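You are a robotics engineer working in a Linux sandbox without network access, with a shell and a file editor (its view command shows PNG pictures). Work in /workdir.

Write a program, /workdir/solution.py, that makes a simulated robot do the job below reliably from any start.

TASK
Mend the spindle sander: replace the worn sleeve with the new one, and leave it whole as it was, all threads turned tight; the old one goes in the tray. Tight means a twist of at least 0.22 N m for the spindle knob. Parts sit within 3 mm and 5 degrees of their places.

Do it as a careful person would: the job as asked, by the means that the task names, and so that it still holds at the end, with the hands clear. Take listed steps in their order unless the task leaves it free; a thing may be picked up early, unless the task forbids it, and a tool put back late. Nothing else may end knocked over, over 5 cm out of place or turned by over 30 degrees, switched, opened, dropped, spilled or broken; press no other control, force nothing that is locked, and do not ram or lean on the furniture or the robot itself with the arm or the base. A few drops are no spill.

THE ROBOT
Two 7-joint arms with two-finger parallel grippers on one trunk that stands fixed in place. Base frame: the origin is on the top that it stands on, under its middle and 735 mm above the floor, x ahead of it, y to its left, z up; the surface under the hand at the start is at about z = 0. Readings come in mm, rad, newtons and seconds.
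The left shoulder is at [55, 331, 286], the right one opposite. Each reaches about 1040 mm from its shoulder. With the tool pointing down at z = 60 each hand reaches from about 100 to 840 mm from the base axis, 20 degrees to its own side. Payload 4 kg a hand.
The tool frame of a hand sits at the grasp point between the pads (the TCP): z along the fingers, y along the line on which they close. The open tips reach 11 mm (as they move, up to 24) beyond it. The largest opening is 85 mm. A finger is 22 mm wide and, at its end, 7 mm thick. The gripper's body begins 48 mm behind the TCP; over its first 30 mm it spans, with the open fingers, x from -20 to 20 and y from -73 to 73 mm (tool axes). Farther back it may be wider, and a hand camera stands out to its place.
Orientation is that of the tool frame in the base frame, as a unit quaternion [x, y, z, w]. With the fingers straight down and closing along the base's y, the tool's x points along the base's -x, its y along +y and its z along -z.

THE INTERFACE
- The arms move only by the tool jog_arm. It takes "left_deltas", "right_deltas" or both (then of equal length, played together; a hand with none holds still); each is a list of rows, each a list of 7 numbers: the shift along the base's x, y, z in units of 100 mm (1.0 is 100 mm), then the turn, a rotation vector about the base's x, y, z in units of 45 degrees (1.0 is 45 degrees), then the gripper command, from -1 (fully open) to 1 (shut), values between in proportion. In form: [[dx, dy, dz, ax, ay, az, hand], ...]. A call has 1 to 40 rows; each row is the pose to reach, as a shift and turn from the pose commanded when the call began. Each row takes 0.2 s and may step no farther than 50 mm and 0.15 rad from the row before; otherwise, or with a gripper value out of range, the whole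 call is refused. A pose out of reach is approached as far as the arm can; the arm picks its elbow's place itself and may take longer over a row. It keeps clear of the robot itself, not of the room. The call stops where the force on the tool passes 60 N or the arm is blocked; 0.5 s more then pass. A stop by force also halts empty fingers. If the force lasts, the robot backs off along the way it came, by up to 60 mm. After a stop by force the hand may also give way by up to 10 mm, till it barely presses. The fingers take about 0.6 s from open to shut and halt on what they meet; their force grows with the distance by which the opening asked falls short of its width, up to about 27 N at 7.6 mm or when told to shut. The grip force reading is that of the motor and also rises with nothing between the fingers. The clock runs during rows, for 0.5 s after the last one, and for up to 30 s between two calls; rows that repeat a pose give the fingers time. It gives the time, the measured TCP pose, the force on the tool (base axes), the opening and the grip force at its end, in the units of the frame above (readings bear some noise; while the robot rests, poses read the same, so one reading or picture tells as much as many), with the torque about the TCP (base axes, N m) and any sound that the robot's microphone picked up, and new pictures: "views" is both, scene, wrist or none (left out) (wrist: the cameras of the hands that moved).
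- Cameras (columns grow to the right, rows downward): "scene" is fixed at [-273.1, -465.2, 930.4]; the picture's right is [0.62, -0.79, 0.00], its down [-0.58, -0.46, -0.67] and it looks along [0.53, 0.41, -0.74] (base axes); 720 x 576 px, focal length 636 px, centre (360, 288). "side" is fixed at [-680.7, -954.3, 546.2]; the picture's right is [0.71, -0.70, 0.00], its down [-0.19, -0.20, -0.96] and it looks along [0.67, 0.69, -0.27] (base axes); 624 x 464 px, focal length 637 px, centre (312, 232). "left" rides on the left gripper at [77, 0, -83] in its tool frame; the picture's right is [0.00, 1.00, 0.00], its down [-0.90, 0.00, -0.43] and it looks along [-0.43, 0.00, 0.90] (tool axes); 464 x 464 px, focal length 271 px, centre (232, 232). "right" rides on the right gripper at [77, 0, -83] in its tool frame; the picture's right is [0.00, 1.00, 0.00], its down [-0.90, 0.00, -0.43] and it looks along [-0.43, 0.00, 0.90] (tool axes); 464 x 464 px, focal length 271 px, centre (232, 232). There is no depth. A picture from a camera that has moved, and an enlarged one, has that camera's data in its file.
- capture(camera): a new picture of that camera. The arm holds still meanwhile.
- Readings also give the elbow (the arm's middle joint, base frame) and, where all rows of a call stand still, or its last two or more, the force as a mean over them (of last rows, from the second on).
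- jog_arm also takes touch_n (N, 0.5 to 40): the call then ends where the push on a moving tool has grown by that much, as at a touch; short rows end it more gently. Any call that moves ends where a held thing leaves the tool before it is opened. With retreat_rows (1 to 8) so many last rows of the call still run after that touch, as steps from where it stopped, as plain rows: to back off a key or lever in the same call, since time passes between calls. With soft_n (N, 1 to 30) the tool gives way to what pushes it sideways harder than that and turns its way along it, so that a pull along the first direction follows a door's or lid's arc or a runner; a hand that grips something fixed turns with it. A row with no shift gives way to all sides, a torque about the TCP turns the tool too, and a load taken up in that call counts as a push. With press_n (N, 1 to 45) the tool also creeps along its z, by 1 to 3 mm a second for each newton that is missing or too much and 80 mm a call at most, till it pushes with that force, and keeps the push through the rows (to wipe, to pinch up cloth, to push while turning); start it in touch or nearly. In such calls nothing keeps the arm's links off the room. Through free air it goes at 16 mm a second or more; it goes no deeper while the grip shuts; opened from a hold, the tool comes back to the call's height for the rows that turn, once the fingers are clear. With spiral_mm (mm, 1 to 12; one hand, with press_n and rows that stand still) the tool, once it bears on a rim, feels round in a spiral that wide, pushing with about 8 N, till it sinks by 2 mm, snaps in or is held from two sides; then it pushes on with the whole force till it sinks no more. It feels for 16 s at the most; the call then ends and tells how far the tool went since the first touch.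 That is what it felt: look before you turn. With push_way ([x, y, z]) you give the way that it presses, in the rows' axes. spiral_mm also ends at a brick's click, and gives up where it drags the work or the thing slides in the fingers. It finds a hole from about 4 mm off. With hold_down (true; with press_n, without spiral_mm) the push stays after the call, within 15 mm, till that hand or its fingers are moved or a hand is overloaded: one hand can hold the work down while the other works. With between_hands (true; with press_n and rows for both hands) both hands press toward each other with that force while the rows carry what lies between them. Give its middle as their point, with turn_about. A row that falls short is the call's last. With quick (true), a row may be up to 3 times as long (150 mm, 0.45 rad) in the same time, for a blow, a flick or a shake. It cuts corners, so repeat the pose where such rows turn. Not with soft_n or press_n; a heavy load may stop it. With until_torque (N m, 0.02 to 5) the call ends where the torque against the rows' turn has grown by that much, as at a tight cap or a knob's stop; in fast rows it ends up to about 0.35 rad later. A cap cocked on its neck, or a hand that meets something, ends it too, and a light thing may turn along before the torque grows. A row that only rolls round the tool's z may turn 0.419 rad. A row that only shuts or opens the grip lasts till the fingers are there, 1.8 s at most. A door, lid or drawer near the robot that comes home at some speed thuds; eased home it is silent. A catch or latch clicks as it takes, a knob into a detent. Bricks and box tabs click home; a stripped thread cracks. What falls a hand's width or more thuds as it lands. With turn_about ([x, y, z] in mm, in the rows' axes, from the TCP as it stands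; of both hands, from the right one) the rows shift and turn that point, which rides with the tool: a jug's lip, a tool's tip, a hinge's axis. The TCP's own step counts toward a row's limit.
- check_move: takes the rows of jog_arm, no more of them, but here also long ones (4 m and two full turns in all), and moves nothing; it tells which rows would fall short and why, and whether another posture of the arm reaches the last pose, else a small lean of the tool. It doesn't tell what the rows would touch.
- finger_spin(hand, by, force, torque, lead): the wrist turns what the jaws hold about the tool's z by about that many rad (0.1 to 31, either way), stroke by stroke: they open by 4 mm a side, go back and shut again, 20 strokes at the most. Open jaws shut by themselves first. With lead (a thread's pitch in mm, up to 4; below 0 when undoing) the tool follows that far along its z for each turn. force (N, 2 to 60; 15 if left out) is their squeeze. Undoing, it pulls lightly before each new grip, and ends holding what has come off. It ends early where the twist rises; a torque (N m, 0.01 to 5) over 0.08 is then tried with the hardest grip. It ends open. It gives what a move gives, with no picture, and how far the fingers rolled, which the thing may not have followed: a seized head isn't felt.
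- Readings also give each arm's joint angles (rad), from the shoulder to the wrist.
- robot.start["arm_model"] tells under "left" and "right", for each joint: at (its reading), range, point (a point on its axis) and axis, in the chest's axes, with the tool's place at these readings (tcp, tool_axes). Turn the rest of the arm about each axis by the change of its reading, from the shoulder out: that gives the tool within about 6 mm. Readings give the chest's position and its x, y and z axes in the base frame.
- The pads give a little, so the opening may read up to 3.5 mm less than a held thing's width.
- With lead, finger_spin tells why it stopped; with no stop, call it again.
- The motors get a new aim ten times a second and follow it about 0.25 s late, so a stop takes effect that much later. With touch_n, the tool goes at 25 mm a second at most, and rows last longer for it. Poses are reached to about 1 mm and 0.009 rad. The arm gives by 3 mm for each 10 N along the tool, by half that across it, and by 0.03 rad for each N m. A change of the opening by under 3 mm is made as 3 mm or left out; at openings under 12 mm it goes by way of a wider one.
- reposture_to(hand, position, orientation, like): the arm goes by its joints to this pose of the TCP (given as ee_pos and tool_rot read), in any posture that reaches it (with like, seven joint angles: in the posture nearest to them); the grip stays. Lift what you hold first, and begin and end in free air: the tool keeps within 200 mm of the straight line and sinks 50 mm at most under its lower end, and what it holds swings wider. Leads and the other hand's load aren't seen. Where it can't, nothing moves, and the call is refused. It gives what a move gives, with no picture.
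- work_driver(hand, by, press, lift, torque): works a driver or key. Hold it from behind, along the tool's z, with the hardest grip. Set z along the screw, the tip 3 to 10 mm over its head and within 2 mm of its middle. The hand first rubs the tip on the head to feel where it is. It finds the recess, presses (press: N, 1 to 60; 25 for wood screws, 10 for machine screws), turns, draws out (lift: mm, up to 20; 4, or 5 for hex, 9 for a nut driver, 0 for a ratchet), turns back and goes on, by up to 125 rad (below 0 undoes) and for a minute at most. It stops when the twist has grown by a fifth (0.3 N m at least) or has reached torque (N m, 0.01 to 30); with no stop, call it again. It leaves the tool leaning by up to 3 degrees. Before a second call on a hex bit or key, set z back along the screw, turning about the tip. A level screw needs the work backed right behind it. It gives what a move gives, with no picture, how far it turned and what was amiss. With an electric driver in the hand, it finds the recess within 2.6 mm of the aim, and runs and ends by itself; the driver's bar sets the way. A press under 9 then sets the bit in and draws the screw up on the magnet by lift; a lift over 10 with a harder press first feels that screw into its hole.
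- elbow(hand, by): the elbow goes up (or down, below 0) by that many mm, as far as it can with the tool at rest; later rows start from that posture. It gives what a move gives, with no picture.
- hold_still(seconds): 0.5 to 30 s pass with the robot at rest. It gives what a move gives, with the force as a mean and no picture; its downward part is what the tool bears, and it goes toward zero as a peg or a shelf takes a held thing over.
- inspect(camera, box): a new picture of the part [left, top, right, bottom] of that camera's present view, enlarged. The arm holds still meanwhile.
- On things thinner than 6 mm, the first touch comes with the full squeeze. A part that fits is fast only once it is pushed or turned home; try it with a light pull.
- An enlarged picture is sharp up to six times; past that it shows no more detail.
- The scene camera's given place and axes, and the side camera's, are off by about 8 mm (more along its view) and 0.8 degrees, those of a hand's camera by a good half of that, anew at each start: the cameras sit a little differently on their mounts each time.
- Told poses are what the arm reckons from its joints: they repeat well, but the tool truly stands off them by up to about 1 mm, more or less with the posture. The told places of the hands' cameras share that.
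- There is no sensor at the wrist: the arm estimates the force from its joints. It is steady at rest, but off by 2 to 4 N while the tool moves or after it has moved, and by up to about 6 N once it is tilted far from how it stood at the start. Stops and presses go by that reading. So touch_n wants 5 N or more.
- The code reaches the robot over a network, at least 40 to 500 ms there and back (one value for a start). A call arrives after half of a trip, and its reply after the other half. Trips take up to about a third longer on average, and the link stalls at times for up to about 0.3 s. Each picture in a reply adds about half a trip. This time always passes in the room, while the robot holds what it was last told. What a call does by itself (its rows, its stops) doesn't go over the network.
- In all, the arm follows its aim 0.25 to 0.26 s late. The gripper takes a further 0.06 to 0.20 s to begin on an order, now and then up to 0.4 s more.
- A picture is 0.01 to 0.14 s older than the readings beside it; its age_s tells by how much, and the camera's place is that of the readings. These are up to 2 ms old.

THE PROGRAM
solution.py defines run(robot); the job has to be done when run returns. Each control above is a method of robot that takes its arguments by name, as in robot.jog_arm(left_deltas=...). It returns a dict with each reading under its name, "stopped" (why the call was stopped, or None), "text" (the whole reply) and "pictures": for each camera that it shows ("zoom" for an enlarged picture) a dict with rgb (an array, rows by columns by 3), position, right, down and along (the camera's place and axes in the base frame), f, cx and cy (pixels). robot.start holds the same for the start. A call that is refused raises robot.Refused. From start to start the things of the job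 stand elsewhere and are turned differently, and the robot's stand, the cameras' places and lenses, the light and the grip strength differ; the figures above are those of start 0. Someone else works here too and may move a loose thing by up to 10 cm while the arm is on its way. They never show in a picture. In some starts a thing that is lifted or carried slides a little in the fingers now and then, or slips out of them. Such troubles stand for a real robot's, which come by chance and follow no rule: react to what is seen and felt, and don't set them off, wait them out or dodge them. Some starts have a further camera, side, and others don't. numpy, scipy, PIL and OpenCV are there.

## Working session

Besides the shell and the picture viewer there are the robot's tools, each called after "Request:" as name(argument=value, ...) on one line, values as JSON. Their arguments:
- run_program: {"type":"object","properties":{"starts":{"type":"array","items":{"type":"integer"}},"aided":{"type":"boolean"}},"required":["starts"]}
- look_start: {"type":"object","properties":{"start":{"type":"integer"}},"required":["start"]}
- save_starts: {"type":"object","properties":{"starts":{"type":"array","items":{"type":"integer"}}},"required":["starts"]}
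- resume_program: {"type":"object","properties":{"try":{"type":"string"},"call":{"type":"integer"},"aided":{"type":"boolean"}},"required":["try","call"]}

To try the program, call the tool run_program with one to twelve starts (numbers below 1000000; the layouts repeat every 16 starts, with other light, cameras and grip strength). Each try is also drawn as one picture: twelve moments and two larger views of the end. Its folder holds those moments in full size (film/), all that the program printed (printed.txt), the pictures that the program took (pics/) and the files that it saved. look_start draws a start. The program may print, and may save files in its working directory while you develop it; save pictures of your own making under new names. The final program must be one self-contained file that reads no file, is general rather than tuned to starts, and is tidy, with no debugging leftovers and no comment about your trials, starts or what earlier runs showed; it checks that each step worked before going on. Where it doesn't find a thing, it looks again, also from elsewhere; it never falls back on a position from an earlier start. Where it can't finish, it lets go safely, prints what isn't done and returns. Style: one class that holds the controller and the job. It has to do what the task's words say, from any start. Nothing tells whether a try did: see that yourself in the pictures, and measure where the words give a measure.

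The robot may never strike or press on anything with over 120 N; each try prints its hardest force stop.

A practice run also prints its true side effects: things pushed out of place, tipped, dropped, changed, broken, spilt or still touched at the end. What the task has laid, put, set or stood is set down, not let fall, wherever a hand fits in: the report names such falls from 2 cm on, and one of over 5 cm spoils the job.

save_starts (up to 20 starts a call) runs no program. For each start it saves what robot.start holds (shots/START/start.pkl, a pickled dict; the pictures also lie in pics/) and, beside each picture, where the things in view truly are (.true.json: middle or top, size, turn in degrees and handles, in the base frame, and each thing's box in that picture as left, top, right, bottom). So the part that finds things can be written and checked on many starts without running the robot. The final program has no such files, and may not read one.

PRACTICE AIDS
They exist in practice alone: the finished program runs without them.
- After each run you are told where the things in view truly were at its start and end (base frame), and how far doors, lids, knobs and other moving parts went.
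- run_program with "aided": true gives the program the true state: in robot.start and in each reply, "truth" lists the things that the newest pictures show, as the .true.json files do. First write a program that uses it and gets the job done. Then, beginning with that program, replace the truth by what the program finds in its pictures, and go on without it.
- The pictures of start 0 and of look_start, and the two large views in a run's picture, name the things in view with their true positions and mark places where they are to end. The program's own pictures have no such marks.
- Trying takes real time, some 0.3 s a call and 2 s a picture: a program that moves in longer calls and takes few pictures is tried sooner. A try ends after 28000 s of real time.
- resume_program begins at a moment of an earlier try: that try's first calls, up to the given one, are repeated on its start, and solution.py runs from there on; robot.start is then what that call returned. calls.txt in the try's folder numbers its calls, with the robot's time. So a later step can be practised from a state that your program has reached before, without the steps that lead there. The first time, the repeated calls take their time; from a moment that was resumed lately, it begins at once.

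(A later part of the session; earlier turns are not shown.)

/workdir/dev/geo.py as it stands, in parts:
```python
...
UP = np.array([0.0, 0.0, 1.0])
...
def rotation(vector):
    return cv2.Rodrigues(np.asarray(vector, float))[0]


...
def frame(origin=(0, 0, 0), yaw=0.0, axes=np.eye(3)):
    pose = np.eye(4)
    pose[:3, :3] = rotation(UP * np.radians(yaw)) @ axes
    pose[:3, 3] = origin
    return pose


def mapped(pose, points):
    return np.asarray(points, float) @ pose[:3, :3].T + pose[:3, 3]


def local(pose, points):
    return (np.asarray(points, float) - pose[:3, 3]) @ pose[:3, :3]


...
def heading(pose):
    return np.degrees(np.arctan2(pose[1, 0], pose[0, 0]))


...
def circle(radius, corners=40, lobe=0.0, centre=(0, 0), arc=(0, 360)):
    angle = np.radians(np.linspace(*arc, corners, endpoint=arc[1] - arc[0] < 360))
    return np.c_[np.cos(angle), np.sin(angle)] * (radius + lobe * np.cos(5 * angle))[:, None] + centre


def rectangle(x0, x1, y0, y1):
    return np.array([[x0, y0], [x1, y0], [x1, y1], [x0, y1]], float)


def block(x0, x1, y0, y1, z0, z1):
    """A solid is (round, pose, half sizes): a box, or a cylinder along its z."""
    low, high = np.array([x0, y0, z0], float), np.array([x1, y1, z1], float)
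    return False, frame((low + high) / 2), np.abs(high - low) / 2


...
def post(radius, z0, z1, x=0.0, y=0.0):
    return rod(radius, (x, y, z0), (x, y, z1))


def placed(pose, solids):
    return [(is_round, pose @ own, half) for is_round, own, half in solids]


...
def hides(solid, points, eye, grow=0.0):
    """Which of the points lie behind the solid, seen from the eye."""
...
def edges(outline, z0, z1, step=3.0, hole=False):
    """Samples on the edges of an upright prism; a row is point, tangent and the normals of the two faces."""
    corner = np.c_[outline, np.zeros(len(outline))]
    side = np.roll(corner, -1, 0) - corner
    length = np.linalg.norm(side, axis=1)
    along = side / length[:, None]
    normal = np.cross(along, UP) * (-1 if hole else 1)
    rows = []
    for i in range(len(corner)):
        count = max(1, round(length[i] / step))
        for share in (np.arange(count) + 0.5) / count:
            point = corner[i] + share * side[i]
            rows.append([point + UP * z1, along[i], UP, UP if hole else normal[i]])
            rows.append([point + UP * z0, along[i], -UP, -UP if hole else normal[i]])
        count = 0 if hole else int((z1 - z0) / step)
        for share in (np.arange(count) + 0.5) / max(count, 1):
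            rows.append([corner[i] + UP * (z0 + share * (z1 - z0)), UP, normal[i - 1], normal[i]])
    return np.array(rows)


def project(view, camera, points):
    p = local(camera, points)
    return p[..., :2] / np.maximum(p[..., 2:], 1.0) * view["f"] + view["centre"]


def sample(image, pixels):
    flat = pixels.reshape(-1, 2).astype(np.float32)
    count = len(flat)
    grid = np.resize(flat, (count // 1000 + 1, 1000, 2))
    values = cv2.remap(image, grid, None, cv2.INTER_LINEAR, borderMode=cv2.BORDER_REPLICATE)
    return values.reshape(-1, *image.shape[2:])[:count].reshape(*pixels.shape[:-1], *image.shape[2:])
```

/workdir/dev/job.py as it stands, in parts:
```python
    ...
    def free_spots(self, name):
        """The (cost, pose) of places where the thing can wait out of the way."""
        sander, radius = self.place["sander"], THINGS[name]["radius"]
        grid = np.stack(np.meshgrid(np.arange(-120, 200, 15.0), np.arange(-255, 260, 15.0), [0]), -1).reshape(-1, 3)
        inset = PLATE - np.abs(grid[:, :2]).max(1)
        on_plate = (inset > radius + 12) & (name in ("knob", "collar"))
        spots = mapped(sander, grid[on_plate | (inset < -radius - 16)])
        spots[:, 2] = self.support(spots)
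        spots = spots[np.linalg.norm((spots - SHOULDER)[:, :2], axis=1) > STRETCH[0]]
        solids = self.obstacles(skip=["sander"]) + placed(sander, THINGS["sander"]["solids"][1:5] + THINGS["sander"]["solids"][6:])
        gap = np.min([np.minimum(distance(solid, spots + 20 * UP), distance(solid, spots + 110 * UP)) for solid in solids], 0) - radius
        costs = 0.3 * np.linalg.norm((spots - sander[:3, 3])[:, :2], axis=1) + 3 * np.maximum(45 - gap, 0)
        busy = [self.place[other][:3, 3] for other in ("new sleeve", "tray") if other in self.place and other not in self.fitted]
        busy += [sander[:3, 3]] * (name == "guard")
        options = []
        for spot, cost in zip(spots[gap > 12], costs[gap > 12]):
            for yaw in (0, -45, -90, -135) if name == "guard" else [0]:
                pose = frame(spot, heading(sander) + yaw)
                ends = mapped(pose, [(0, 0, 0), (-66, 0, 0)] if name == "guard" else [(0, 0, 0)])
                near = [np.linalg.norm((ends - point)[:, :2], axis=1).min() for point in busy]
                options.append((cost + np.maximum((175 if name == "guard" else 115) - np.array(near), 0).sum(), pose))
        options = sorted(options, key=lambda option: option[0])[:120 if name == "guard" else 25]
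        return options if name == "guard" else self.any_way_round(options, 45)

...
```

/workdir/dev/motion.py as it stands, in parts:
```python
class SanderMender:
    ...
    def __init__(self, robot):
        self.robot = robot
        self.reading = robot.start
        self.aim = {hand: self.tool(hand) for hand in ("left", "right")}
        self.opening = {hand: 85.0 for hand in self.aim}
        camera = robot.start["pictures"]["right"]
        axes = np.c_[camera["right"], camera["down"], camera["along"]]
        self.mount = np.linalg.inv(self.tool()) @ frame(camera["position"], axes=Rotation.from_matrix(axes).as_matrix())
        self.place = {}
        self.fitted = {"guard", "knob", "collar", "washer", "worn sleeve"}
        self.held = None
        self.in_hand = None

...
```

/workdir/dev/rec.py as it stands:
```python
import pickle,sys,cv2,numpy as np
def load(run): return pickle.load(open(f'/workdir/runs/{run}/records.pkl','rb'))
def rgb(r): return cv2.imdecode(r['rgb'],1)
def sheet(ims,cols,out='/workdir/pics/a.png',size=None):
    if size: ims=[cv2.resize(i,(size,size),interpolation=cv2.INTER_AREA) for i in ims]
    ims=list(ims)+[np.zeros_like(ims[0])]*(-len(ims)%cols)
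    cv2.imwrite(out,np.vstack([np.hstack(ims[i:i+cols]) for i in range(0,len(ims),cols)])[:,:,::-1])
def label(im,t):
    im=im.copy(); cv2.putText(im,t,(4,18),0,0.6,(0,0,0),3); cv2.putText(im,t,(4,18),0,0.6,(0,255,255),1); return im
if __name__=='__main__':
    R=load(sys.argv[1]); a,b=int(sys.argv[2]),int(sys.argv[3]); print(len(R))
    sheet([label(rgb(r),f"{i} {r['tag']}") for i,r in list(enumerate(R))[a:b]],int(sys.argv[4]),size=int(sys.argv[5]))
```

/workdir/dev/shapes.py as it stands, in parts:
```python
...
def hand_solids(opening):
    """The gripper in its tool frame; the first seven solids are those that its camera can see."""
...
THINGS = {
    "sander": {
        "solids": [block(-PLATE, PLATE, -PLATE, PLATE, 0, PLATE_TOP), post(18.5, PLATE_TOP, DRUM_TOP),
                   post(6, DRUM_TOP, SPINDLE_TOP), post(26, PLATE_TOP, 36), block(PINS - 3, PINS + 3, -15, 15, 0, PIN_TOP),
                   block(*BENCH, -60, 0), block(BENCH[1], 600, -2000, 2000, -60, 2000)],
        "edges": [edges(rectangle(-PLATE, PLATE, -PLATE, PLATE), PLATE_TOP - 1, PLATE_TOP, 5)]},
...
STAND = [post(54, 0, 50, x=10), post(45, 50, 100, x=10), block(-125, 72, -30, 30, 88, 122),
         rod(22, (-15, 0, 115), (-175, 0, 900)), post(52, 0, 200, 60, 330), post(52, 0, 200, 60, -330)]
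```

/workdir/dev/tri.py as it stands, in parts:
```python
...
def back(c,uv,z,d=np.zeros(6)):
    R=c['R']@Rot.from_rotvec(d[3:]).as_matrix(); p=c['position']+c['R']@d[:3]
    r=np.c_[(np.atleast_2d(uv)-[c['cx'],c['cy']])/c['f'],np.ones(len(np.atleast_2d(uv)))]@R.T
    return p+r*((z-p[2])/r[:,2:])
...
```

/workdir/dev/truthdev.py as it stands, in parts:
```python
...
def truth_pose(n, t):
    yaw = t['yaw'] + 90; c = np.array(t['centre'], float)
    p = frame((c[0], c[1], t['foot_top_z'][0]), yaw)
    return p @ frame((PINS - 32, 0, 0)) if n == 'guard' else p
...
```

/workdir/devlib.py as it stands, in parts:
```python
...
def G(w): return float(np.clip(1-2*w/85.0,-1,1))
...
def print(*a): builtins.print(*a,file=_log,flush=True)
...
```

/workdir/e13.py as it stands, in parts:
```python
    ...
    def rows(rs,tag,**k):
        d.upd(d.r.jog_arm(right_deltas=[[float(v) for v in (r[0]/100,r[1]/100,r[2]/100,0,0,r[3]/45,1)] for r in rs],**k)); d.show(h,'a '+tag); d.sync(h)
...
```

View /workdir/pics/a.png

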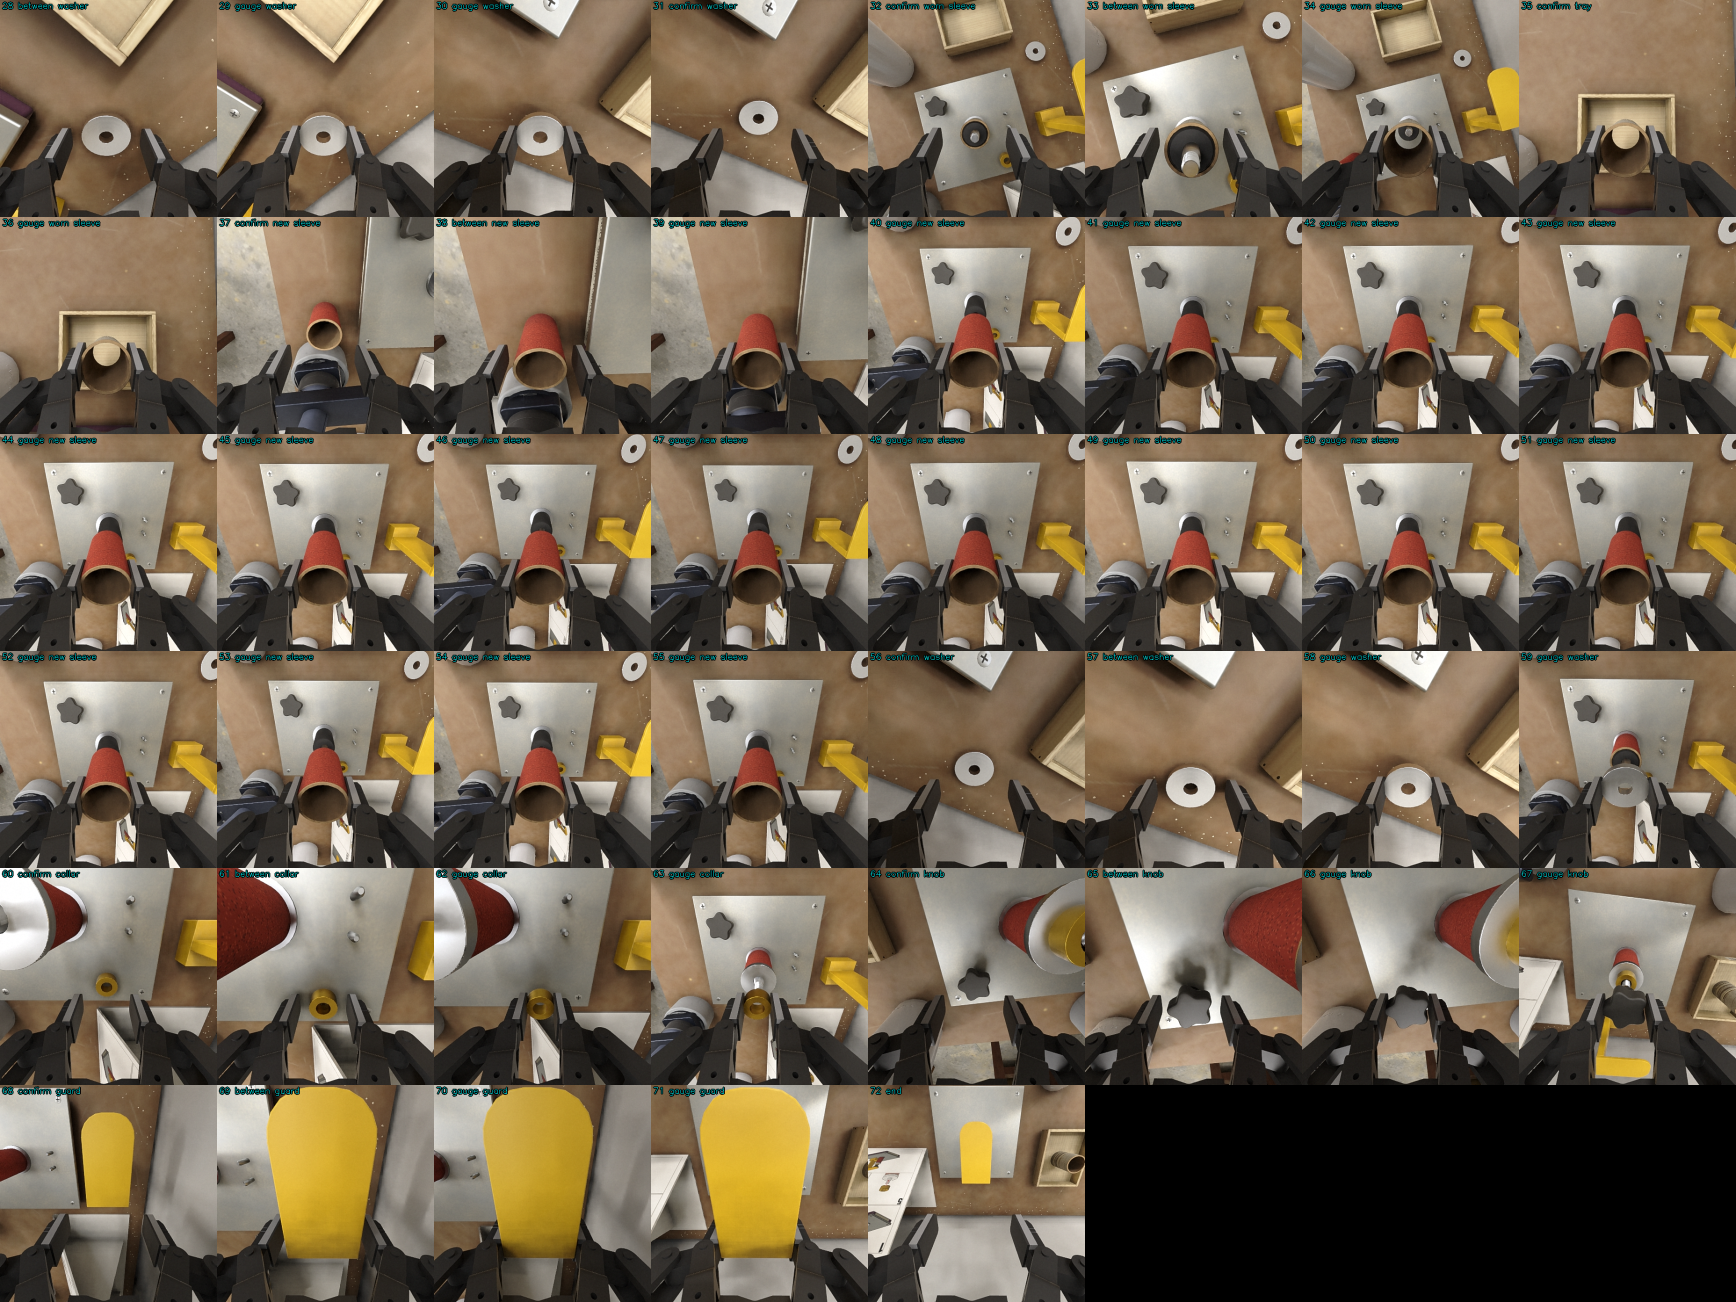

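```bash
cd /workdir/dev; cat > v1.py <<'E'
import sys,pickle
exec(open('/workdir/dev/geo.py').read()+open('/workdir/dev/shapes.py').read())
from scipy.optimize import least_squares
import rec
np.set_printoptions(precision=2,suppress=True,linewidth=200)
STARTS=(20,21,22,23,24,25,26,27,28,29,30)
def mkview(r):
    rgb=rec.rgb(r); img=cv2.GaussianBlur(np.sqrt(rgb.astype(np.float32)/255),(0,0),0.7)
    return dict(rgb=rgb,image=img,tool=r['tool'],f=r['f'],centre=np.array([r['cx'],r['cy']])-.5,hand=placed(r['tool'],hand_solids(r['width'])[:7]))
def showing(rows,solids,pose,eye,screens):
    own=local(pose,eye); a,b=((rows[:,2:]*(own-rows[:,:1])).sum(-1)>0).T
    keep=np.flatnonzero((a!=b)|(a&((rows[:,2]*rows[:,3]).sum(1)<0.7)))
    for s in solids: keep=keep[~hides(s,rows[keep,0],own,-1.2)]
    for s in screens: keep=keep[~hides(s,mapped(pose,rows[keep,0]),eye,1.0)]
    return keep
def match(view,cam,pose,rows,L):
    X=mapped(pose,rows[:,0]); t=rows[:,1]@pose[:3,:3].T
    p=project(view,cam,X); d=project(view,cam,X+0.1*t)-p; d/=np.linalg.norm(d,axis=1)[:,None]+1e-9; n=np.c_[-d[:,1],d[:,0]]
    s=np.arange(-L-1,L+1.01,0.5)
    prof=sample(view['image'],p[:,None,None]+s[None,:,None,None]*n[:,None,None]+np.array([-1,0,1])[None,None,:,None]*d[:,None,None]).mean(2)
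    g=np.linalg.norm(prof[:,2:]-prof[:,:-2],axis=-1); s=s[1:-1]
    k=np.argmax((g*np.exp(-0.5*(s/L)**2))[:,1:-1],1)+1; i=np.arange(len(k))
    a,b,c=g[i,k-1],g[i,k],g[i,k+1]; off=s[k]+0.5*np.clip(0.5*(a-c)/np.minimum(a-2*b+c,-1e-6),-1,1)
    ok=(b>0.015)&(p.min(1)>3)&(p.max(1)<460)&(b>=np.maximum(a,c))
    return p+n*off[:,None],n,ok
def draw(view,cam,X,sc=2,img=None,col=(0,255,0)):
    if img is None: img=cv2.resize(view['rgb'],None,fx=sc,fy=sc,interpolation=cv2.INTER_CUBIC)
    for p in project(view,cam,X):
        if abs(p).max()<5000: cv2.circle(img,tuple(int(v) for v in np.round(((p+0.5)*sc-0.5)*8)),6,col,-1,cv2.LINE_AA,3)
    return img
def roof(a,b,w,r):
    return np.vstack([[[b,-w],[b,w]],circle(r,6,centre=(a+r,w-r),arc=(90,180)),circle(r,6,centre=(a+r,r-w),arc=(180,270))])
def topedges(outline,z,step): 
    E=edges(outline,z-0.01,z,step); return E[E[:,2,2]>0.5]
def model(g):
    x0,x1,h,a,b,w,r,z=g
    return np.vstack([topedges(rectangle(x0,x1,-h,h),32,5),topedges(roof(a,b,w,r),z,3)])
if __name__=='__main__':
    g0=np.array([-104.5,104.5,104.5,-26,72,25,20,169.]); out={}
    E0=model(g0); J=np.array([(model(g0+1e-4*e)[:,0]-E0[:,0])/1e-4 for e in np.eye(8)])
    for s in STARTS:
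        R=rec.load(f'018_start{s}'); rs=[r for r in R if r['tag'] in('survey','confirm guard','between guard') and 'guard' in r['fitted']]
        V=[mkview(r) for r in rs]; S0=rs[-1]['place']['sander']; M0=rs[0]['mount']; x=np.zeros(17)
        sig=np.r_[[6]*3,[.8]*3,3,3,3,2,2,2,2,2,2,2,.01]
        def poses(x): return M0@frame(x[:3],axes=rotation(np.radians(x[3:6]))),S0@frame((x[6],x[7],0),x[8])
        def mod(x):
            E=E0.copy(); E[:,0]+=np.tensordot(x[9:],J,1); return E
        for L in(12,12,8,5,3,2,2):
            M,S=poses(x); E=mod(x); obs=[]
            for v in V:
                cam=v['tool']@M; scr=v['hand']+STAND+placed(S,[post(23,32,160)])
                k=showing(E,[],S,cam[:3,3],v['hand']+STAND); low=k[E[k,0,2]<40]
                low=low[showing(E[low],[],S,cam[:3,3],scr+placed(S@frame((66,0,32)),THINGS['guard']['solids']))]; k=np.r_[low,k[E[k,0,2]>40]]
                q,n,ok=match(v,cam,S,E[k],L); obs.append((k[ok],q[ok],n[ok]))
            sg=sig.copy()
            if L>4: sg[9:]=0.01
            def res(x):
                M,S=poses(x); X=mapped(S,mod(x)[:,0])
                return np.concatenate([((project(v,v['tool']@M,X[i])-q)*n).sum(1) for v,(i,q,n) in zip(V,obs)])
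            for it in range(4):
                r=res(x); Jx=np.array([(res(x+1e-3*e)-r)/1e-3 for e in np.eye(17)]).T; w=1/(1+(r/(L/5))**2)
                x-=np.linalg.solve((Jx.T*w)@Jx+np.diag(1/sg**2),(Jx.T*w)@r+x/sg**2)
        print(s,len(V),'mount',x[:6],'S',x[6:9],'g',(g0+x[9:])[:7],'med',np.median(abs(r)).round(2),len(r))
        out[s]=poses(x)
        if s==int(sys.argv[1]):
            M,S=poses(x); rec.sheet([draw(v,v['tool']@M,mapped(S,mod(x)[o[0],0]),1.2) for v,o in zip(V,obs)],3)
    pickle.dump(out,open('cal.pkl','wb'))
E
time python3 v1.py 26
```

```text
20 9 mount [ 3.48  4.    8.59 -0.64  0.11  0.4 ] S [-0.23  0.26 -0.62] g [-103.92  104.87  104.15  -25.41   70.35   24.86   19.91] med 0.17 1686
21 9 mount [ 5.58  2.62  7.54  0.22  0.35 -0.24] S [-0.03 -1.35  0.43] g [-104.55  105.24  104.36  -25.43   70.73   25.     20.11] med 0.19 1617
22 9 mount [-1.27 -0.65 -4.16 -0.22 -0.14  0.01] S [0.52 0.16 0.37] g [-104.26  104.77  104.47  -25.7    71.42   25.     19.98] med 0.2 1566
23 9 mount [ 2.65  1.63 -0.13 -0.01 -0.05 -0.25] S [-0.43 -0.16  0.58] g [-104.17  104.77  104.3   -25.36   70.57   24.89   20.  ] med 0.19 1687
24 9 mount [-4.46 -2.75 -3.37 -0.05  0.39  0.25] S [ 0.42 -0.46  0.35] g [-104.59  105.25  104.52  -25.41   70.92   24.9    20.05] med 0.19 1586
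25 9 mount [ 0.69  0.47  2.86  0.29  0.19 -0.46] S [0.26 0.11 0.52] g [-104.03  105.02  104.39  -25.48   70.61   24.96   20.06] med 0.24 1683
26 9 mount [-2.06 -5.88  1.47 -0.18  0.18  0.13] S [-0.15  0.99  0.54] g [-104.34  104.82  104.46  -25.65   71.11   25.04   20.15] med 0.17 1584
27 9 mount [ 4.63 -0.08  1.42  0.47 -0.3  -0.07] S [-0.35  0.03  0.37] g [-103.75  104.73  104.    -25.45   70.32   24.89   19.95] med 0.15 1828
28 9 mount [-2.96 -1.79 -5.4  -0.35 -0.14  0.16] S [-0.22  0.59  0.46] g [-103.88  104.85  103.95  -25.38   70.32   24.85   20.13] med 0.19 1757
29 9 mount [ 1.29  1.06 -4.23  0.31  0.32  0.23] S [0.59 0.64 0.27] g [-103.89  105.05  104.29  -25.5    70.6    25.01   20.02] med 0.21 1746
30 9 mount [ 3.08 -2.24 -6.57 -0.08  0.23 -0.45] S [0.03 0.61 0.45] g [-103.97  105.    104.32  -25.58   70.56   24.98   20.01] med 0.18 1804
real	0m7.915s
user	0m7.511s
sys	0m0.362s
```

```bash
cd /workdir/dev; cat > v2.py <<'E'
from v1 import *
cal=pickle.load(open('cal.pkl','rb'))
def truth_pose(n,t):
    c=np.array(t['centre'],float); p=frame((c[0],c[1],t['foot_top_z'][0]),t['yaw']+90)
    return p@frame((PINS-32,0,0)) if n=='guard' else p
def crop(s,i,name,half=70,size=420,hand=False):
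    r=rec.load(f'018_start{s}')[i]; v=mkview(r); cam=v['tool']@cal[s][0]; pose=truth_pose(name,r['truth'][name]); T=THINGS[name]
    E=np.vstack(T['edges']); k=showing(E,T['solids'],pose,cam[:3,3],v['hand']); X=mapped(pose,E[k,0])
    c=project(v,cam,X).mean(0).round(); sc=size/(2*half)
    A=np.array([[sc,0,size/2-.5-sc*c[0]],[0,sc,size/2-.5-sc*c[1]]]); im=cv2.warpAffine(v['rgb'],A,(size,size),flags=cv2.INTER_CUBIC)
    if hand: X=np.vstack([mapped(p,edges(rectangle(-h[0],h[0],-h[1],h[1]),-h[2],h[2],2)[:,0]) for _,p,h in v['hand']])
    for p in project(v,cam,X): cv2.circle(im,tuple(int(q) for q in np.round((A[:,:2]@p+A[:,2])*8)),6,(0,255,0),-1,cv2.LINE_AA,3)
    return im
if __name__=='__main__':
    rec.sheet([crop(26,13,'knob'),crop(26,18,'knob'),crop(25,65,'knob'),crop(25,61,'collar',45),crop(26,21,'washer' ) if 0 else crop(25,57,'washer'),crop(25,38,'new sleeve',90),crop(25,67,'guard',90),crop(26,18,'guard',70),crop(26,3,'tray',90),crop(25,35,'tray',120),crop(25,57,'washer',232,hand=True),crop(25,62,'collar',150,hand=True)],4)
E
python3 v2.py
```

```text
(no output)
```

View /workdir/pics/a.png

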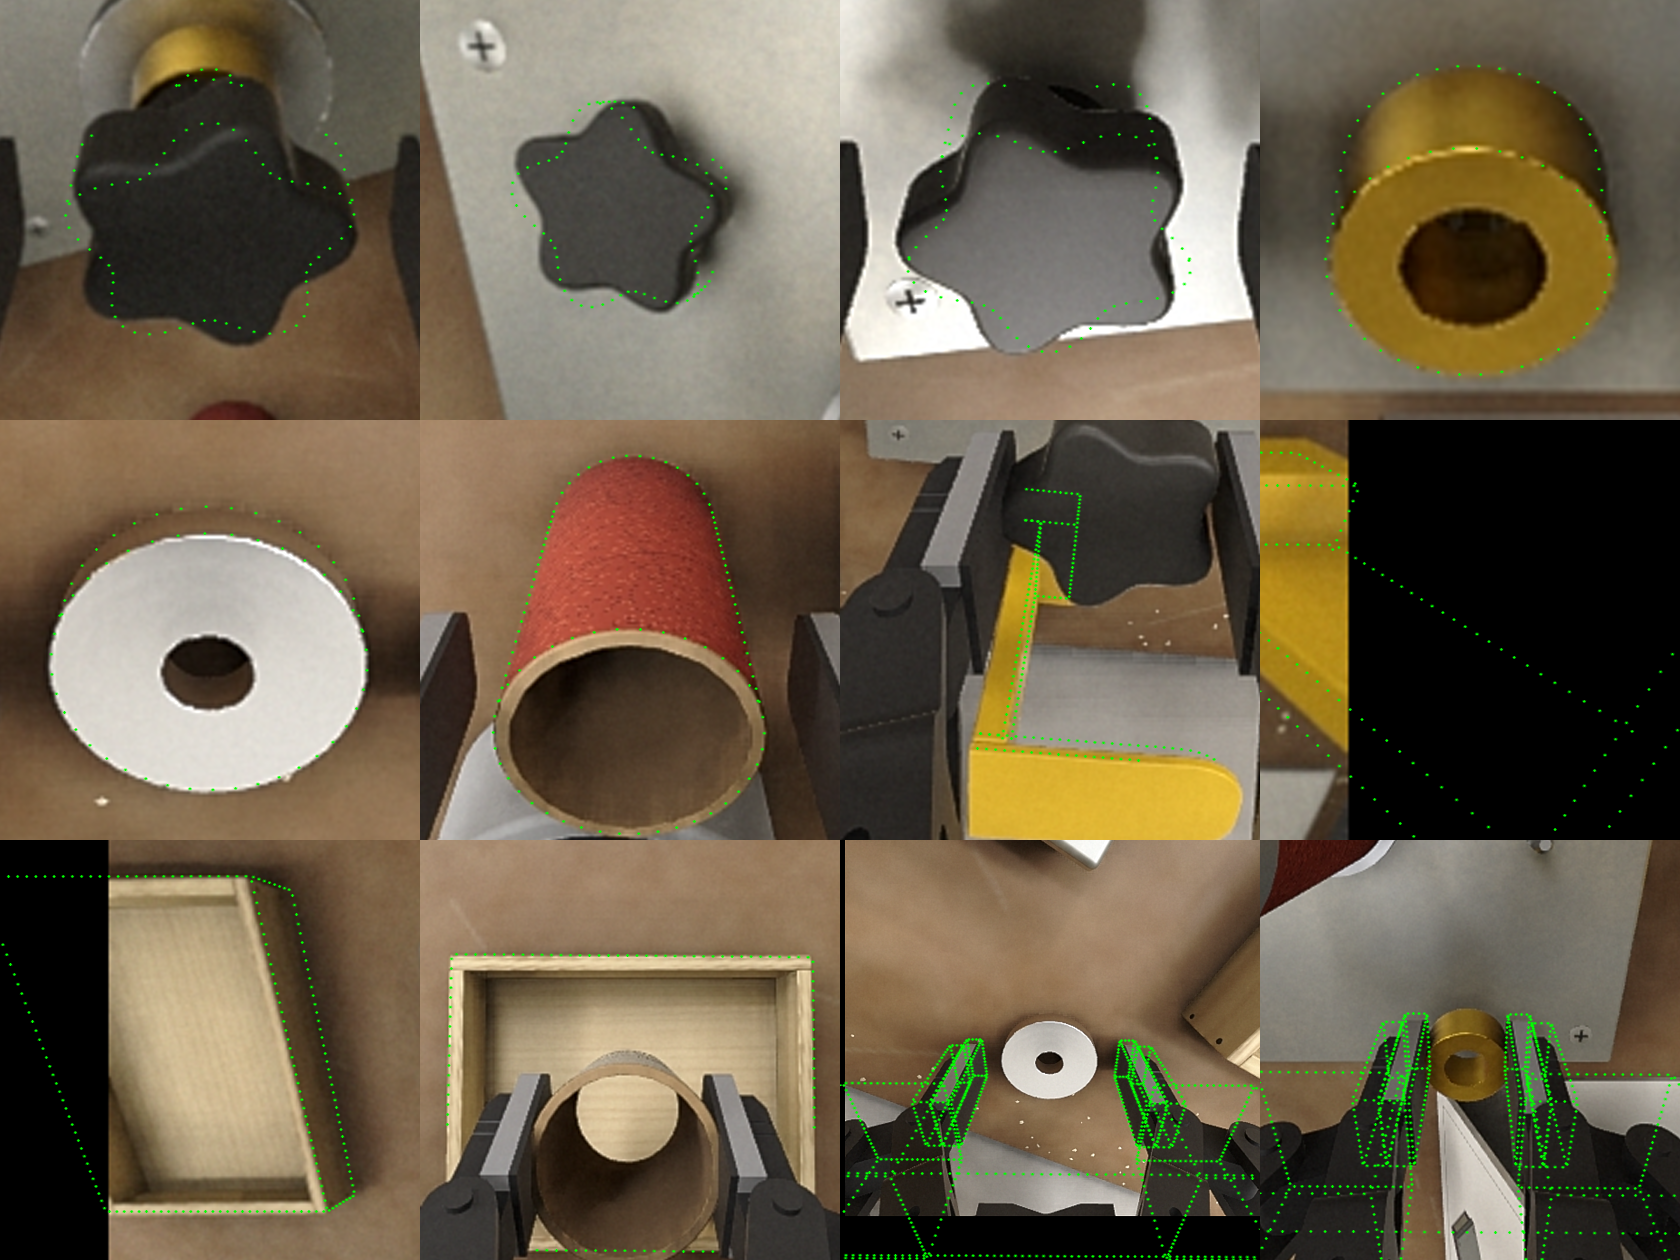

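```bash
cd /workdir/dev; python3 - <<'E'
import re
s=open('geo.py').read()
s=s.replace("UP, UP if hole else normal[i]])","UP, normal[i]])").replace("-UP, -UP if hole else normal[i]])","-UP, normal[i]])")
open('geo.py','w').write(s)
E
cat > v3.py <<'E'
from v1 import *
cal=pickle.load(open('cal.pkl','rb')); RECS={s:rec.load(f'018_start{s}') for s in STARTS}
def truth_pose(n,t):
    c=np.array(t['centre'],float); p=frame((c[0],c[1],t['foot_top_z'][0]),t['yaw']+90*(n!='knob'))
    return p@frame((PINS-32,0,0)) if n=='guard' else p
def ringm(g): return np.vstack([edges(circle(g[0]),g[3],g[2]),edges(circle(g[1],24),g[3],g[2],hole=True)])
def lob(g):
    a=np.radians(np.arange(60)*6.); return np.c_[np.cos(a),np.sin(a)]*(g[0]+g[1]*np.cos(5*a)+g[2]*np.cos(10*a))[:,None]
MODELS={'guard':(lambda g:np.vstack([edges(roof(-91.9,4.2,25,20),g[0],137),edges(rectangle(g[1],g[2],-g[3],g[3]),g[7],g[0]),edges(rectangle(g[4],g[5],-g[6],g[6]),0,g[7])]),[132.2,-6,4.2,25,-24,24,25,24.2]),
 'knob':(lambda g:np.vstack([edges(lob(g),g[3],g[4]),edges(circle(g[5],24),0,g[3])]),[17.5,2.5,0,12.2,25.5,11]),
 'collar':(ringm,[13,6.5,14,0]),'washer':(ringm,[23,6.5,8,0]),'new sleeve':(ringm,[21.5,19,74,0]),'worn sleeve':(ringm,[21.5,19,74,0]),
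 'tray':(lambda g:np.vstack([edges(rectangle(-g[0],g[0],-g[1],g[1]),0,g[2],4),edges(rectangle(g[3]-g[0],g[0]-g[3],g[3]-g[1],g[1]-g[3]),6,g[2],4,hole=True)]),[75.2,60,35,6])}
for name in sys.argv[1:]:
    f,g0=MODELS[name]; g0=np.array(g0,float); E0=f(g0); J=np.array([(f(g0+1e-4*e)[:,0]-E0[:,0])/1e-4 for e in np.eye(len(g0))]); G={}
    for s,R in RECS.items():
        for r in R:
            t=r['truth'].get(name)
            if t and r['held']!=name and t['tilt']==0 and np.linalg.norm(t['centre']-r['tool'][:3,3])<(120 if name not in('guard','tray') else 350) and not(name in r['fitted'] and name not in('guard','knob')):
                v=mkview(r); v['cam']=v['tool']@cal[s][0]; v['scr']=v['hand']+STAND+[x for n,p in r['place'].items() if n not in(name,) for x in placed(p,THINGS[n]['solids'])]
                if r['held']: v['scr']+=placed(r['tool']@r['in_hand'],THINGS[r['held']]['solids'])
                G.setdefault((s,*t['centre'],t['yaw']),[truth_pose(name,t),[]])[1].append(v)
    g=np.zeros(len(g0)); n=len(g0); T0={k:p[0].copy() for k,p in G.items()}
    for L in(4,4,3,2,2,2):
        E=E0.copy(); E[:,0]+=np.tensordot(g,J,1); H=np.eye(n)/9; b=g/9; back=[]; allr=[]
        for k,grp in G.items():
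            P,V=grp; Js=[];rs=[]
            for v in V:
                i=showing(E,THINGS[name]['solids'],P,v['cam'][:3,3],v['scr'])
                if len(i)<5: continue
                q,nn,ok=match(v,v['cam'],P,E[i],L); i,q,nn=i[ok],q[ok],nn[ok]
                res=lambda P,X:((project(v,v['cam'],mapped(P,X))-q)*nn).sum(1)
                r=res(P,E[i,0]); rs.append(r)
                Js.append(np.array([(res(P,E[i,0]+1e-3*j[i])-r)/1e-3 for j in J]+[(res(P@frame(e[:3]*[1,1,0],e[2]),E[i,0])-r)/1e-3 for e in 1e-3*np.eye(3)]).T)
            if not rs: continue
            r=np.concatenate(rs); A=np.vstack(Js); w=1/(1+(r/(L/4))**2); h=(A.T*w)@A; c=(A.T*w)@r; hi=np.linalg.inv(h[n:,n:]+np.eye(3)*[.3,.3,.3 if name in('guard','knob','tray') else 1e4])
            H+=h[:n,:n]-h[:n,n:]@hi@h[n:,:n]; b=b+c[:n]-h[:n,n:]@hi@c[n:]; back.append((grp,hi,h[n:,:n],c[n:])); allr.append(r)
        d=-np.linalg.solve(H,b); g+=d
        for grp,hi,h,c in back:
            e=-hi@(c+h@d); grp[0]=grp[0]@frame((e[0],e[1],0),e[2])
    err=np.array([[*(G[k][0]-T0[k])[:2,3],heading(np.linalg.inv(T0[k])@G[k][0])] for k in G])
    print(name,len(G),g0+g,'med',np.median(abs(np.concatenate(allr))).round(2),'pose err mean',err.mean(0),'sd',err.std(0),'max',abs(err).max(0))
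E
python3 v3.py guard knob collar washer "new sleeve" "worn sleeve" tray
```

```text
Traceback (most recent call last):
  File "/workdir/dev/v3.py", line 14, in <module>
    f,g0=MODELS[name]; g0=np.array(g0,float); E0=f(g0); J=np.array([(f(g0+1e-4*e)[:,0]-E0[:,0])/1e-4 for e in np.eye(len(g0))]); G={}
                                                                     ~~~~~~~~~~~~~~~~~^~~~~~~~
ValueError: operands could not be broadcast together with shapes (582,3) (578,3) 
```

```bash
cd /workdir/dev; sed -i 's/g0=np.array(g0,float); E0/g0=np.array(g0,float)+0.013*np.arange(1,len(g0)+1); E0/' v3.py; python3 v3.py guard knob collar washer "new sleeve" "worn sleeve" tray
```

```text
guard 27 [134.73  -7.32   3.04  25.27 -27.8   23.86  25.    27.79] med 0.35 pose err mean [ 0.26 -0.18  0.35] sd [0.41 0.73 0.39] max [0.92 1.72 0.91]
knob 26 [17.75  2.89  0.06 14.26 25.78 11.08] med 0.35 pose err mean [0.18 0.12 0.06] sd [0.33 0.45 0.4 ] max [0.8  0.9  0.86]
collar 9 [12.73  6.63 14.28  0.05] med 0.32 pose err mean [ 0.16 -0.48  0.  ] sd [0.32 0.65 0.  ] max [0.62 1.66 0.  ]
washer 10 [23.07  6.6   8.62  0.05] med 0.18 pose err mean [-0.05  0.18 -0.  ] sd [0.17 0.29 0.  ] max [0.33 0.69 0.  ]
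new sleeve 9 [21.49 18.97 74.32  0.05] med 0.23 pose err mean [ 0.16 -0.15 -0.  ] sd [0.4  0.59 0.  ] max [0.92 1.18 0.  ]Traceback (most recent call last):
  File "/workdir/dev/v3.py", line 41, in <module>
    print(name,len(G),g0+g,'med',np.median(abs(np.concatenate(allr))).round(2),'pose err mean',err.mean(0),'sd',err.std(0),'max',abs(err).max(0))
                                               ~~~~~~~~~~~~~~^^^^^^
ValueError: need at least one array to concatenate
```

```bash
cd /workdir/dev; python3 v3.py tray; cat > /tmp/g.py <<'E'
import sys; sys.path.insert(0,'/workdir/dev')
from v2 import *
THINGS['guard']['edges']=[edges(roof(-91.9,4.2,25,20),134,137),edges(rectangle(-7,3.5,-25,25),28,134),edges(rectangle(-28,24,-25,25),0,28)]
THINGS['guard']['solids']=[block(-72,4,-25,25,134,137),block(-7,3.5,-25,25,28,134),block(-28,24,-25,25,0,28)]
rec.sheet([crop(25,67,'guard',70),crop(26,14,'guard',70),crop(25,32,'guard',90),crop(25,34,'guard',90),crop(25,40,'guard',70),crop(26,2,'guard',70),crop(26,1,'guard',70),crop(26,5,'guard',70)],4)
E
python3 /tmp/g.py
```

```text
tray 11 [74.91 59.88 35.35  5.92] med 0.35 pose err mean [-0.36  0.09  0.41] sd [0.57 0.62 0.29] max [1.05 1.23 0.67]
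```

View /workdir/pics/a.png

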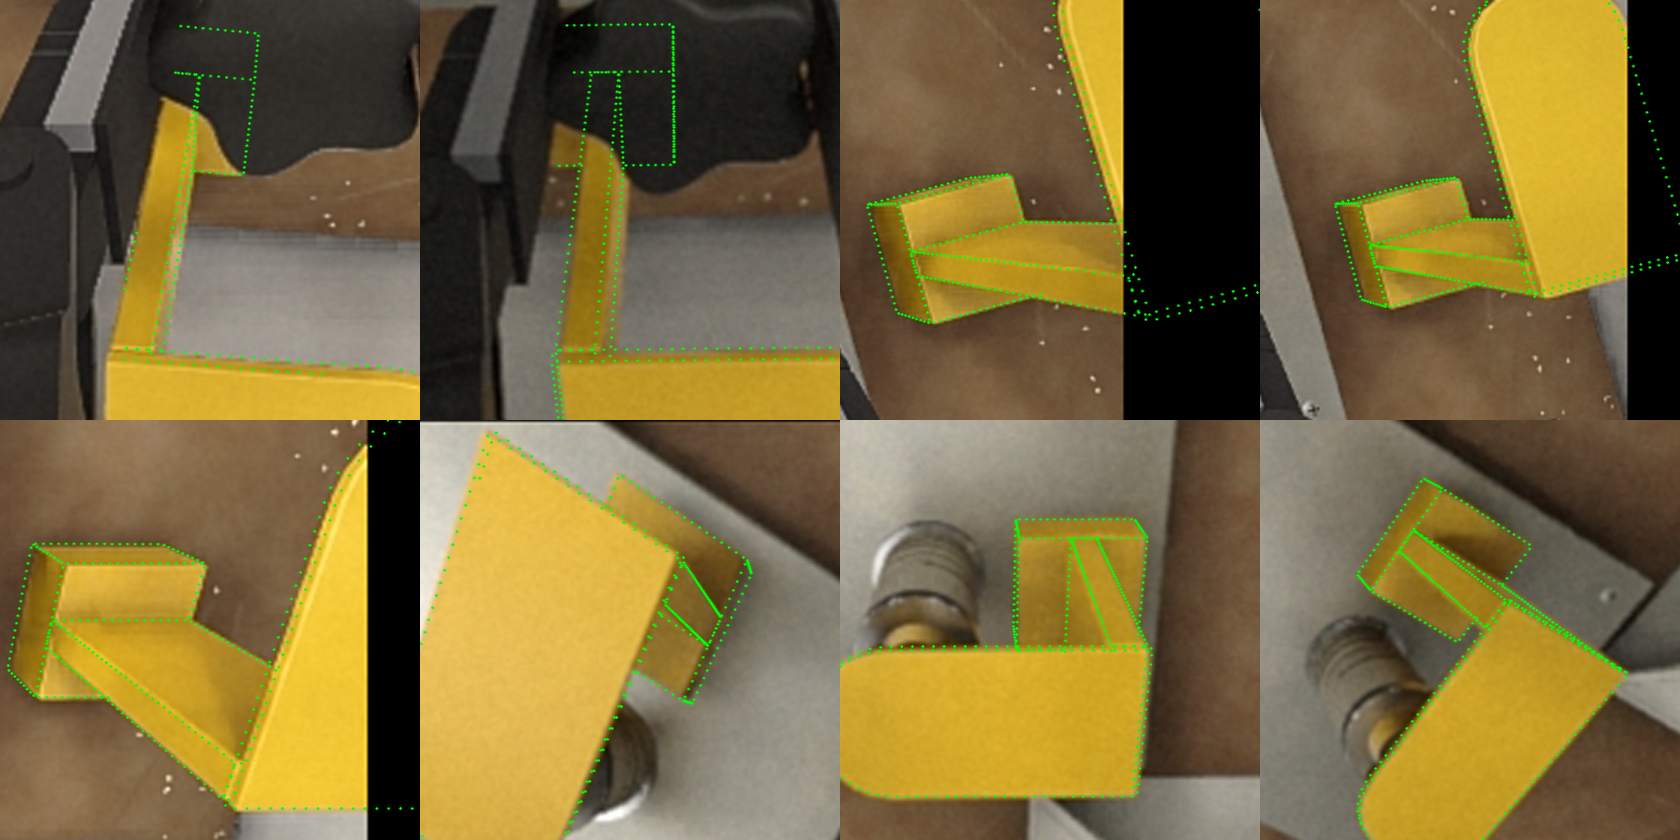

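```bash
cd /workdir/dev; cat > shapes.py <<'E'


def ring(radius, bore, height):
    return {"solids": [post(radius, 0, height)], "radius": radius, "height": height,
            "edges": np.vstack([edges(circle(radius), 0, height), edges(circle(bore, 24), 0, height, hole=True)])}


def hand_solids(opening):
    """The gripper in its tool frame; the first seven solids are those that its camera can see."""
    half, tip = opening / 2, tip_reach(opening)
    fingers = [block(-x, x, side * (half + y0), side * (half + y1), tip - z0, tip - z1) for side in (-1, 1)
               for x, y0, y1, z0, z1 in ((11, 0, 7, 38, 0), (11, 7, 13, 38, 5), (19, 1, 33, 66, 38))]
    return fingers + [block(-19, 19, -72, 72, -98, -48), post(39, -200, -92), block(-56, -30, -19, 19, -116, -74),
                      block(58, 98, -14, 14, -122, -76), block(36, 84, -46, 46, -162, -136)]


def tip_reach(opening):
    return 24 - 57 * (1 - np.sqrt(1 - ((opening / 2 - 6) / 57) ** 2))


# Each thing has its own frame, with z up from its foot. The sander's is on the bench under the spindle,
# with x toward the guard's pins. "grip" is the TCP's height over the foot and the width between the pads.
PLATE, PLATE_TOP, DRUM_TOP, SPINDLE_TOP, PIN_TOP, PINS, TRAY_FLOOR = 104.5, 32.0, 112.0, 144.0, 52.0, 64.0, 6.0
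BENCH = (-228.0, 256.0, -620.0, 520.0)
PITCH = 1.5
BOARD = frame((-96, 0, 0), axes=rotation((0, -np.radians(59), 0)))
ROOF = np.vstack([[[6.2, -25], [6.2, 25]], circle(20, 6, centre=(-70, 5), arc=(90, 180)), circle(20, 6, centre=(-70, -5), arc=(180, 270))])
THINGS = {
    "sander": {
        "solids": [block(-PLATE, PLATE, -PLATE, PLATE, 0, PLATE_TOP), post(18.5, PLATE_TOP, DRUM_TOP),
                   post(6, DRUM_TOP, SPINDLE_TOP), post(26, PLATE_TOP, 36), block(PINS - 3, PINS + 3, -15, 15, 0, PIN_TOP),
                   block(*BENCH, -60, 0), block(BENCH[1], 600, -2000, 2000, -60, 2000)],
        "edges": edges(rectangle(-PLATE, PLATE, -PLATE, PLATE), PLATE_TOP - 1, PLATE_TOP, 5)[::2]},
    "guard": {
        "solids": [block(-66, 6, -25, 25, 134, 137), block(-5, 5, -25, 25, 28, 134), block(-26, 26, -25, 25, 0, 28),
                   post(25, 134, 137, x=-65)],
        "edges": np.vstack([edges(ROOF, 134, 137), edges(rectangle(-5, 5, -25, 25), 28, 134, 5),
                            edges(rectangle(-26, 26, -25, 25), 0, 28, 5)]),
        "grip": (118, 50), "seat": (PINS, 0, PLATE_TOP), "radius": 36, "height": 137},
    "knob": {
        "solids": [post(20, 14, 26), post(11, 0, 14)],
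        "edges": np.vstack([edges(circle(17.75, 60, lobe=2.9), 14.3, 25.7), edges(circle(11, 24), 0, 14)]),
        "grip": (31, 39), "seat": (0, 0, 134), "radius": 20, "height": 26},
    "collar": {**ring(12.8, 6.6, 14.2), "grip": (25.3, 26), "seat": (0, 0, 120)},
    "washer": {**ring(23, 6.6, 8.3), "grip": (22.7, 46), "seat": (0, 0, 112)},
    "worn sleeve": {**ring(21.5, 19, 74.2), "grip": (69, 41), "seat": (0, 0, 36)},
    "new sleeve": {**ring(21.5, 19, 74.2), "grip": (69, 41), "seat": (0, 0, 36)},
    "tray": {
        "solids": [block(-75, 75, -60, 60, 0, TRAY_FLOOR), block(-75, -69, -60, 60, 0, 35), block(69, 75, -60, 60, 0, 35),
                   block(-75, 75, -60, -54, 0, 35), block(-75, 75, 54, 60, 0, 35)],
        "edges": np.vstack([edges(rectangle(-75, 75, -60, 60), 0, 35, 6),
                            edges(rectangle(-69, 69, -54, 54), TRAY_FLOOR, 35, 6, hole=True)])},
    "leaflet": {
        "solids": placed(BOARD, [block(0, 309, -210, 210, -12, 0)]) + [block(-10, 96, -210, 210, 0, 130)],
        "edges": None},
}
STAND = [post(54, 0, 50, x=10), post(45, 50, 100, x=10), block(-125, 72, -30, 30, 88, 122),
         rod(22, (-15, 0, 115), (-175, 0, 900)), post(52, 0, 200, 60, 330), post(52, 0, 200, 60, -330)]
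E
cat > v4.py <<'E'
from v1 import *
cal=pickle.load(open('cal.pkl','rb'))
def truth_pose(n,t):
    c=np.array(t['centre'],float); p=frame((c[0],c[1],t['foot_top_z'][0]),t['yaw']+90*(n!='knob'))
    return p@frame((PINS-32,0,0)) if n=='guard' else p
D={}
for s in STARTS:
    R=rec.load(f'018_start{s}'); S=cal[s][1]
    for r in R:
        if r['tag'].startswith('gauge') and r['n']%3: continue
        v=mkview(r); cam=v['tool']@cal[s][0]; eye=cam[:3,3]
        P={n:truth_pose(n,t) for n,t in r['truth'].items() if t['tilt']==0}; P['sander']=S
        img=cv2.GaussianBlur(v['rgb'].astype(np.float32),(0,0),1.0)+4
        for n,pose in P.items():
            if n=='leaflet': continue
            scr=v['hand']+STAND+[x for m,p in P.items() if m!=n for x in placed(p,THINGS[m]['solids'])]
            if n in r['fitted'] and 'sleeve' in n or n in('collar','washer','knob'): scr=v['hand']+STAND+[x for m,p in P.items() if m not in(n,'sander') for x in placed(p,THINGS[m]['solids'])]
            E=THINGS[n]['edges']; k=showing(E,THINGS[n]['solids'],pose,eye,scr)
            if len(k)<10: continue
            X=mapped(pose,E[k,0]); p=project(v,cam,X); d=project(v,cam,X+.1*E[k,1]@pose[:3,:3].T)-p; nn=np.c_[-d[:,1],d[:,0]]; nn/=np.linalg.norm(nn,axis=1)[:,None]
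            o=project(v,cam,X+.1*(E[k,2]+E[k,3])@pose[:3,:3].T)-p; nn*=np.sign((o*nn).sum(1))[:,None]
            ok=(p.min(1)>8)&(p.max(1)<455)
            if ok.sum()<5: continue
            D.setdefault((n,s),[]).append(sample(img,(p-3*nn)[ok]))
            if n=='sander':
                ok&=(np.abs(E[k,2:]@pose[:3,:3].T*(eye-X)[:,None]).sum(-1)>0).all(1)
                D.setdefault(('bench',s),[]).append(sample(img,(p+25*nn)[ok]))
D={k:np.vstack(v) for k,v in D.items()}; pickle.dump(D,open('cols.pkl','wb'))
f=lambda c:np.c_[np.log(c[:,0]/c[:,1]),np.log(c[:,2]/c[:,1]),np.log(c[:,1]/255)]
for n in ('bench','sander','guard','knob','collar','washer','worn sleeve','new sleeve','tray'):
    M=np.array([np.median(f(D[n,s]),0) for s in STARTS if (n,s) in D]); A=np.vstack([f(D[n,s]) for s in STARTS if (n,s) in D])
    print(f'{n:12s}','med range',M.min(0),M.max(0),'p10',np.percentile(A,10,0),'p90',np.percentile(A,90,0))
for s in STARTS: print(s,np.median(f(D['sander',s]),0),np.median(f(D['bench',s]),0),np.median(f(D['guard',s]),0))
E
python3 v4.py
```

```text
bench        med range [ 0.17 -0.43 -1.11] [ 0.24 -0.3  -0.71] p10 [ 0.08 -0.43 -1.4 ] p90 [ 0.3  -0.15 -0.65]
sander       med range [-0.01 -0.18 -0.68] [ 0.06 -0.07 -0.25] p10 [ 0.01 -0.18 -0.82] p90 [ 0.06 -0.07 -0.21]
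guard        med range [ 0.17 -1.41 -0.66] [ 0.26 -0.95 -0.17] p10 [ 0.17 -1.61 -0.89] p90 [ 0.27 -0.82 -0.26]
knob         med range [ 0.01 -0.18 -1.58] [ 0.07 -0.06 -1.1 ] p10 [ 0.02 -0.2  -1.86] p90 [ 0.09 -0.07 -1.01]
collar       med range [ 0.19 -1.31 -1.17] [ 0.33 -1.12 -0.52] p10 [ 0.19 -1.42 -1.37] p90 [ 0.35 -0.7  -0.53]
washer       med range [-0.01 -0.19 -0.8 ] [ 0.1  -0.04 -0.43] p10 [ 0.01 -0.32 -1.25] p90 [ 0.16 -0.04 -0.27]
worn sleeve  med range [ 0.08 -0.35 -1.06] [ 0.15 -0.2  -0.79] p10 [ 0.06 -0.42 -1.43] p90 [ 0.23 -0.17 -0.56]
new sleeve   med range [ 0.3  -0.43 -1.66] [ 0.68 -0.28 -1.11] p10 [ 0.2  -0.48 -2.16] p90 [ 0.98 -0.24 -0.73]
tray         med range [ 0.08 -0.33 -0.56] [ 0.15 -0.23 -0.22] p10 [ 0.09 -0.5  -1.15] p90 [ 0.24 -0.23 -0.21]
20 [ 0.04 -0.12 -0.41] [ 0.21 -0.34 -0.8 ] [ 0.22 -1.2  -0.36]
21 [ 0.06 -0.18 -0.68] [ 0.24 -0.43 -1.01] [ 0.26 -1.41 -0.66]
22 [ 0.02 -0.08 -0.53] [ 0.21 -0.3  -1.01] [ 0.21 -1.12 -0.53]
23 [-0.01 -0.11 -0.47] [ 0.17 -0.33 -0.84] [ 0.17 -1.12 -0.42]
24 [ 0.04 -0.12 -0.58] [ 0.24 -0.37 -0.97] [ 0.24 -1.23 -0.5 ]
25 [ 0.03 -0.07 -0.45] [ 0.22 -0.3  -0.92] [ 0.22 -1.16 -0.43]
26 [ 0.03 -0.1  -0.59] [ 0.23 -0.33 -1.  ] [ 0.22 -1.15 -0.51]
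27 [ 0.05 -0.12 -0.51] [ 0.24 -0.35 -0.88] [ 0.24 -1.21 -0.42]
28 [ 0.04 -0.12 -0.25] [ 0.21 -0.33 -0.71] [ 0.17 -0.95 -0.17]
29 [ 0.03 -0.1  -0.66] [ 0.23 -0.35 -1.11] [ 0.22 -1.23 -0.53]
30 [ 0.05 -0.13 -0.57] [ 0.24 -0.38 -1.  ] [ 0.25 -1.29 -0.55]
```

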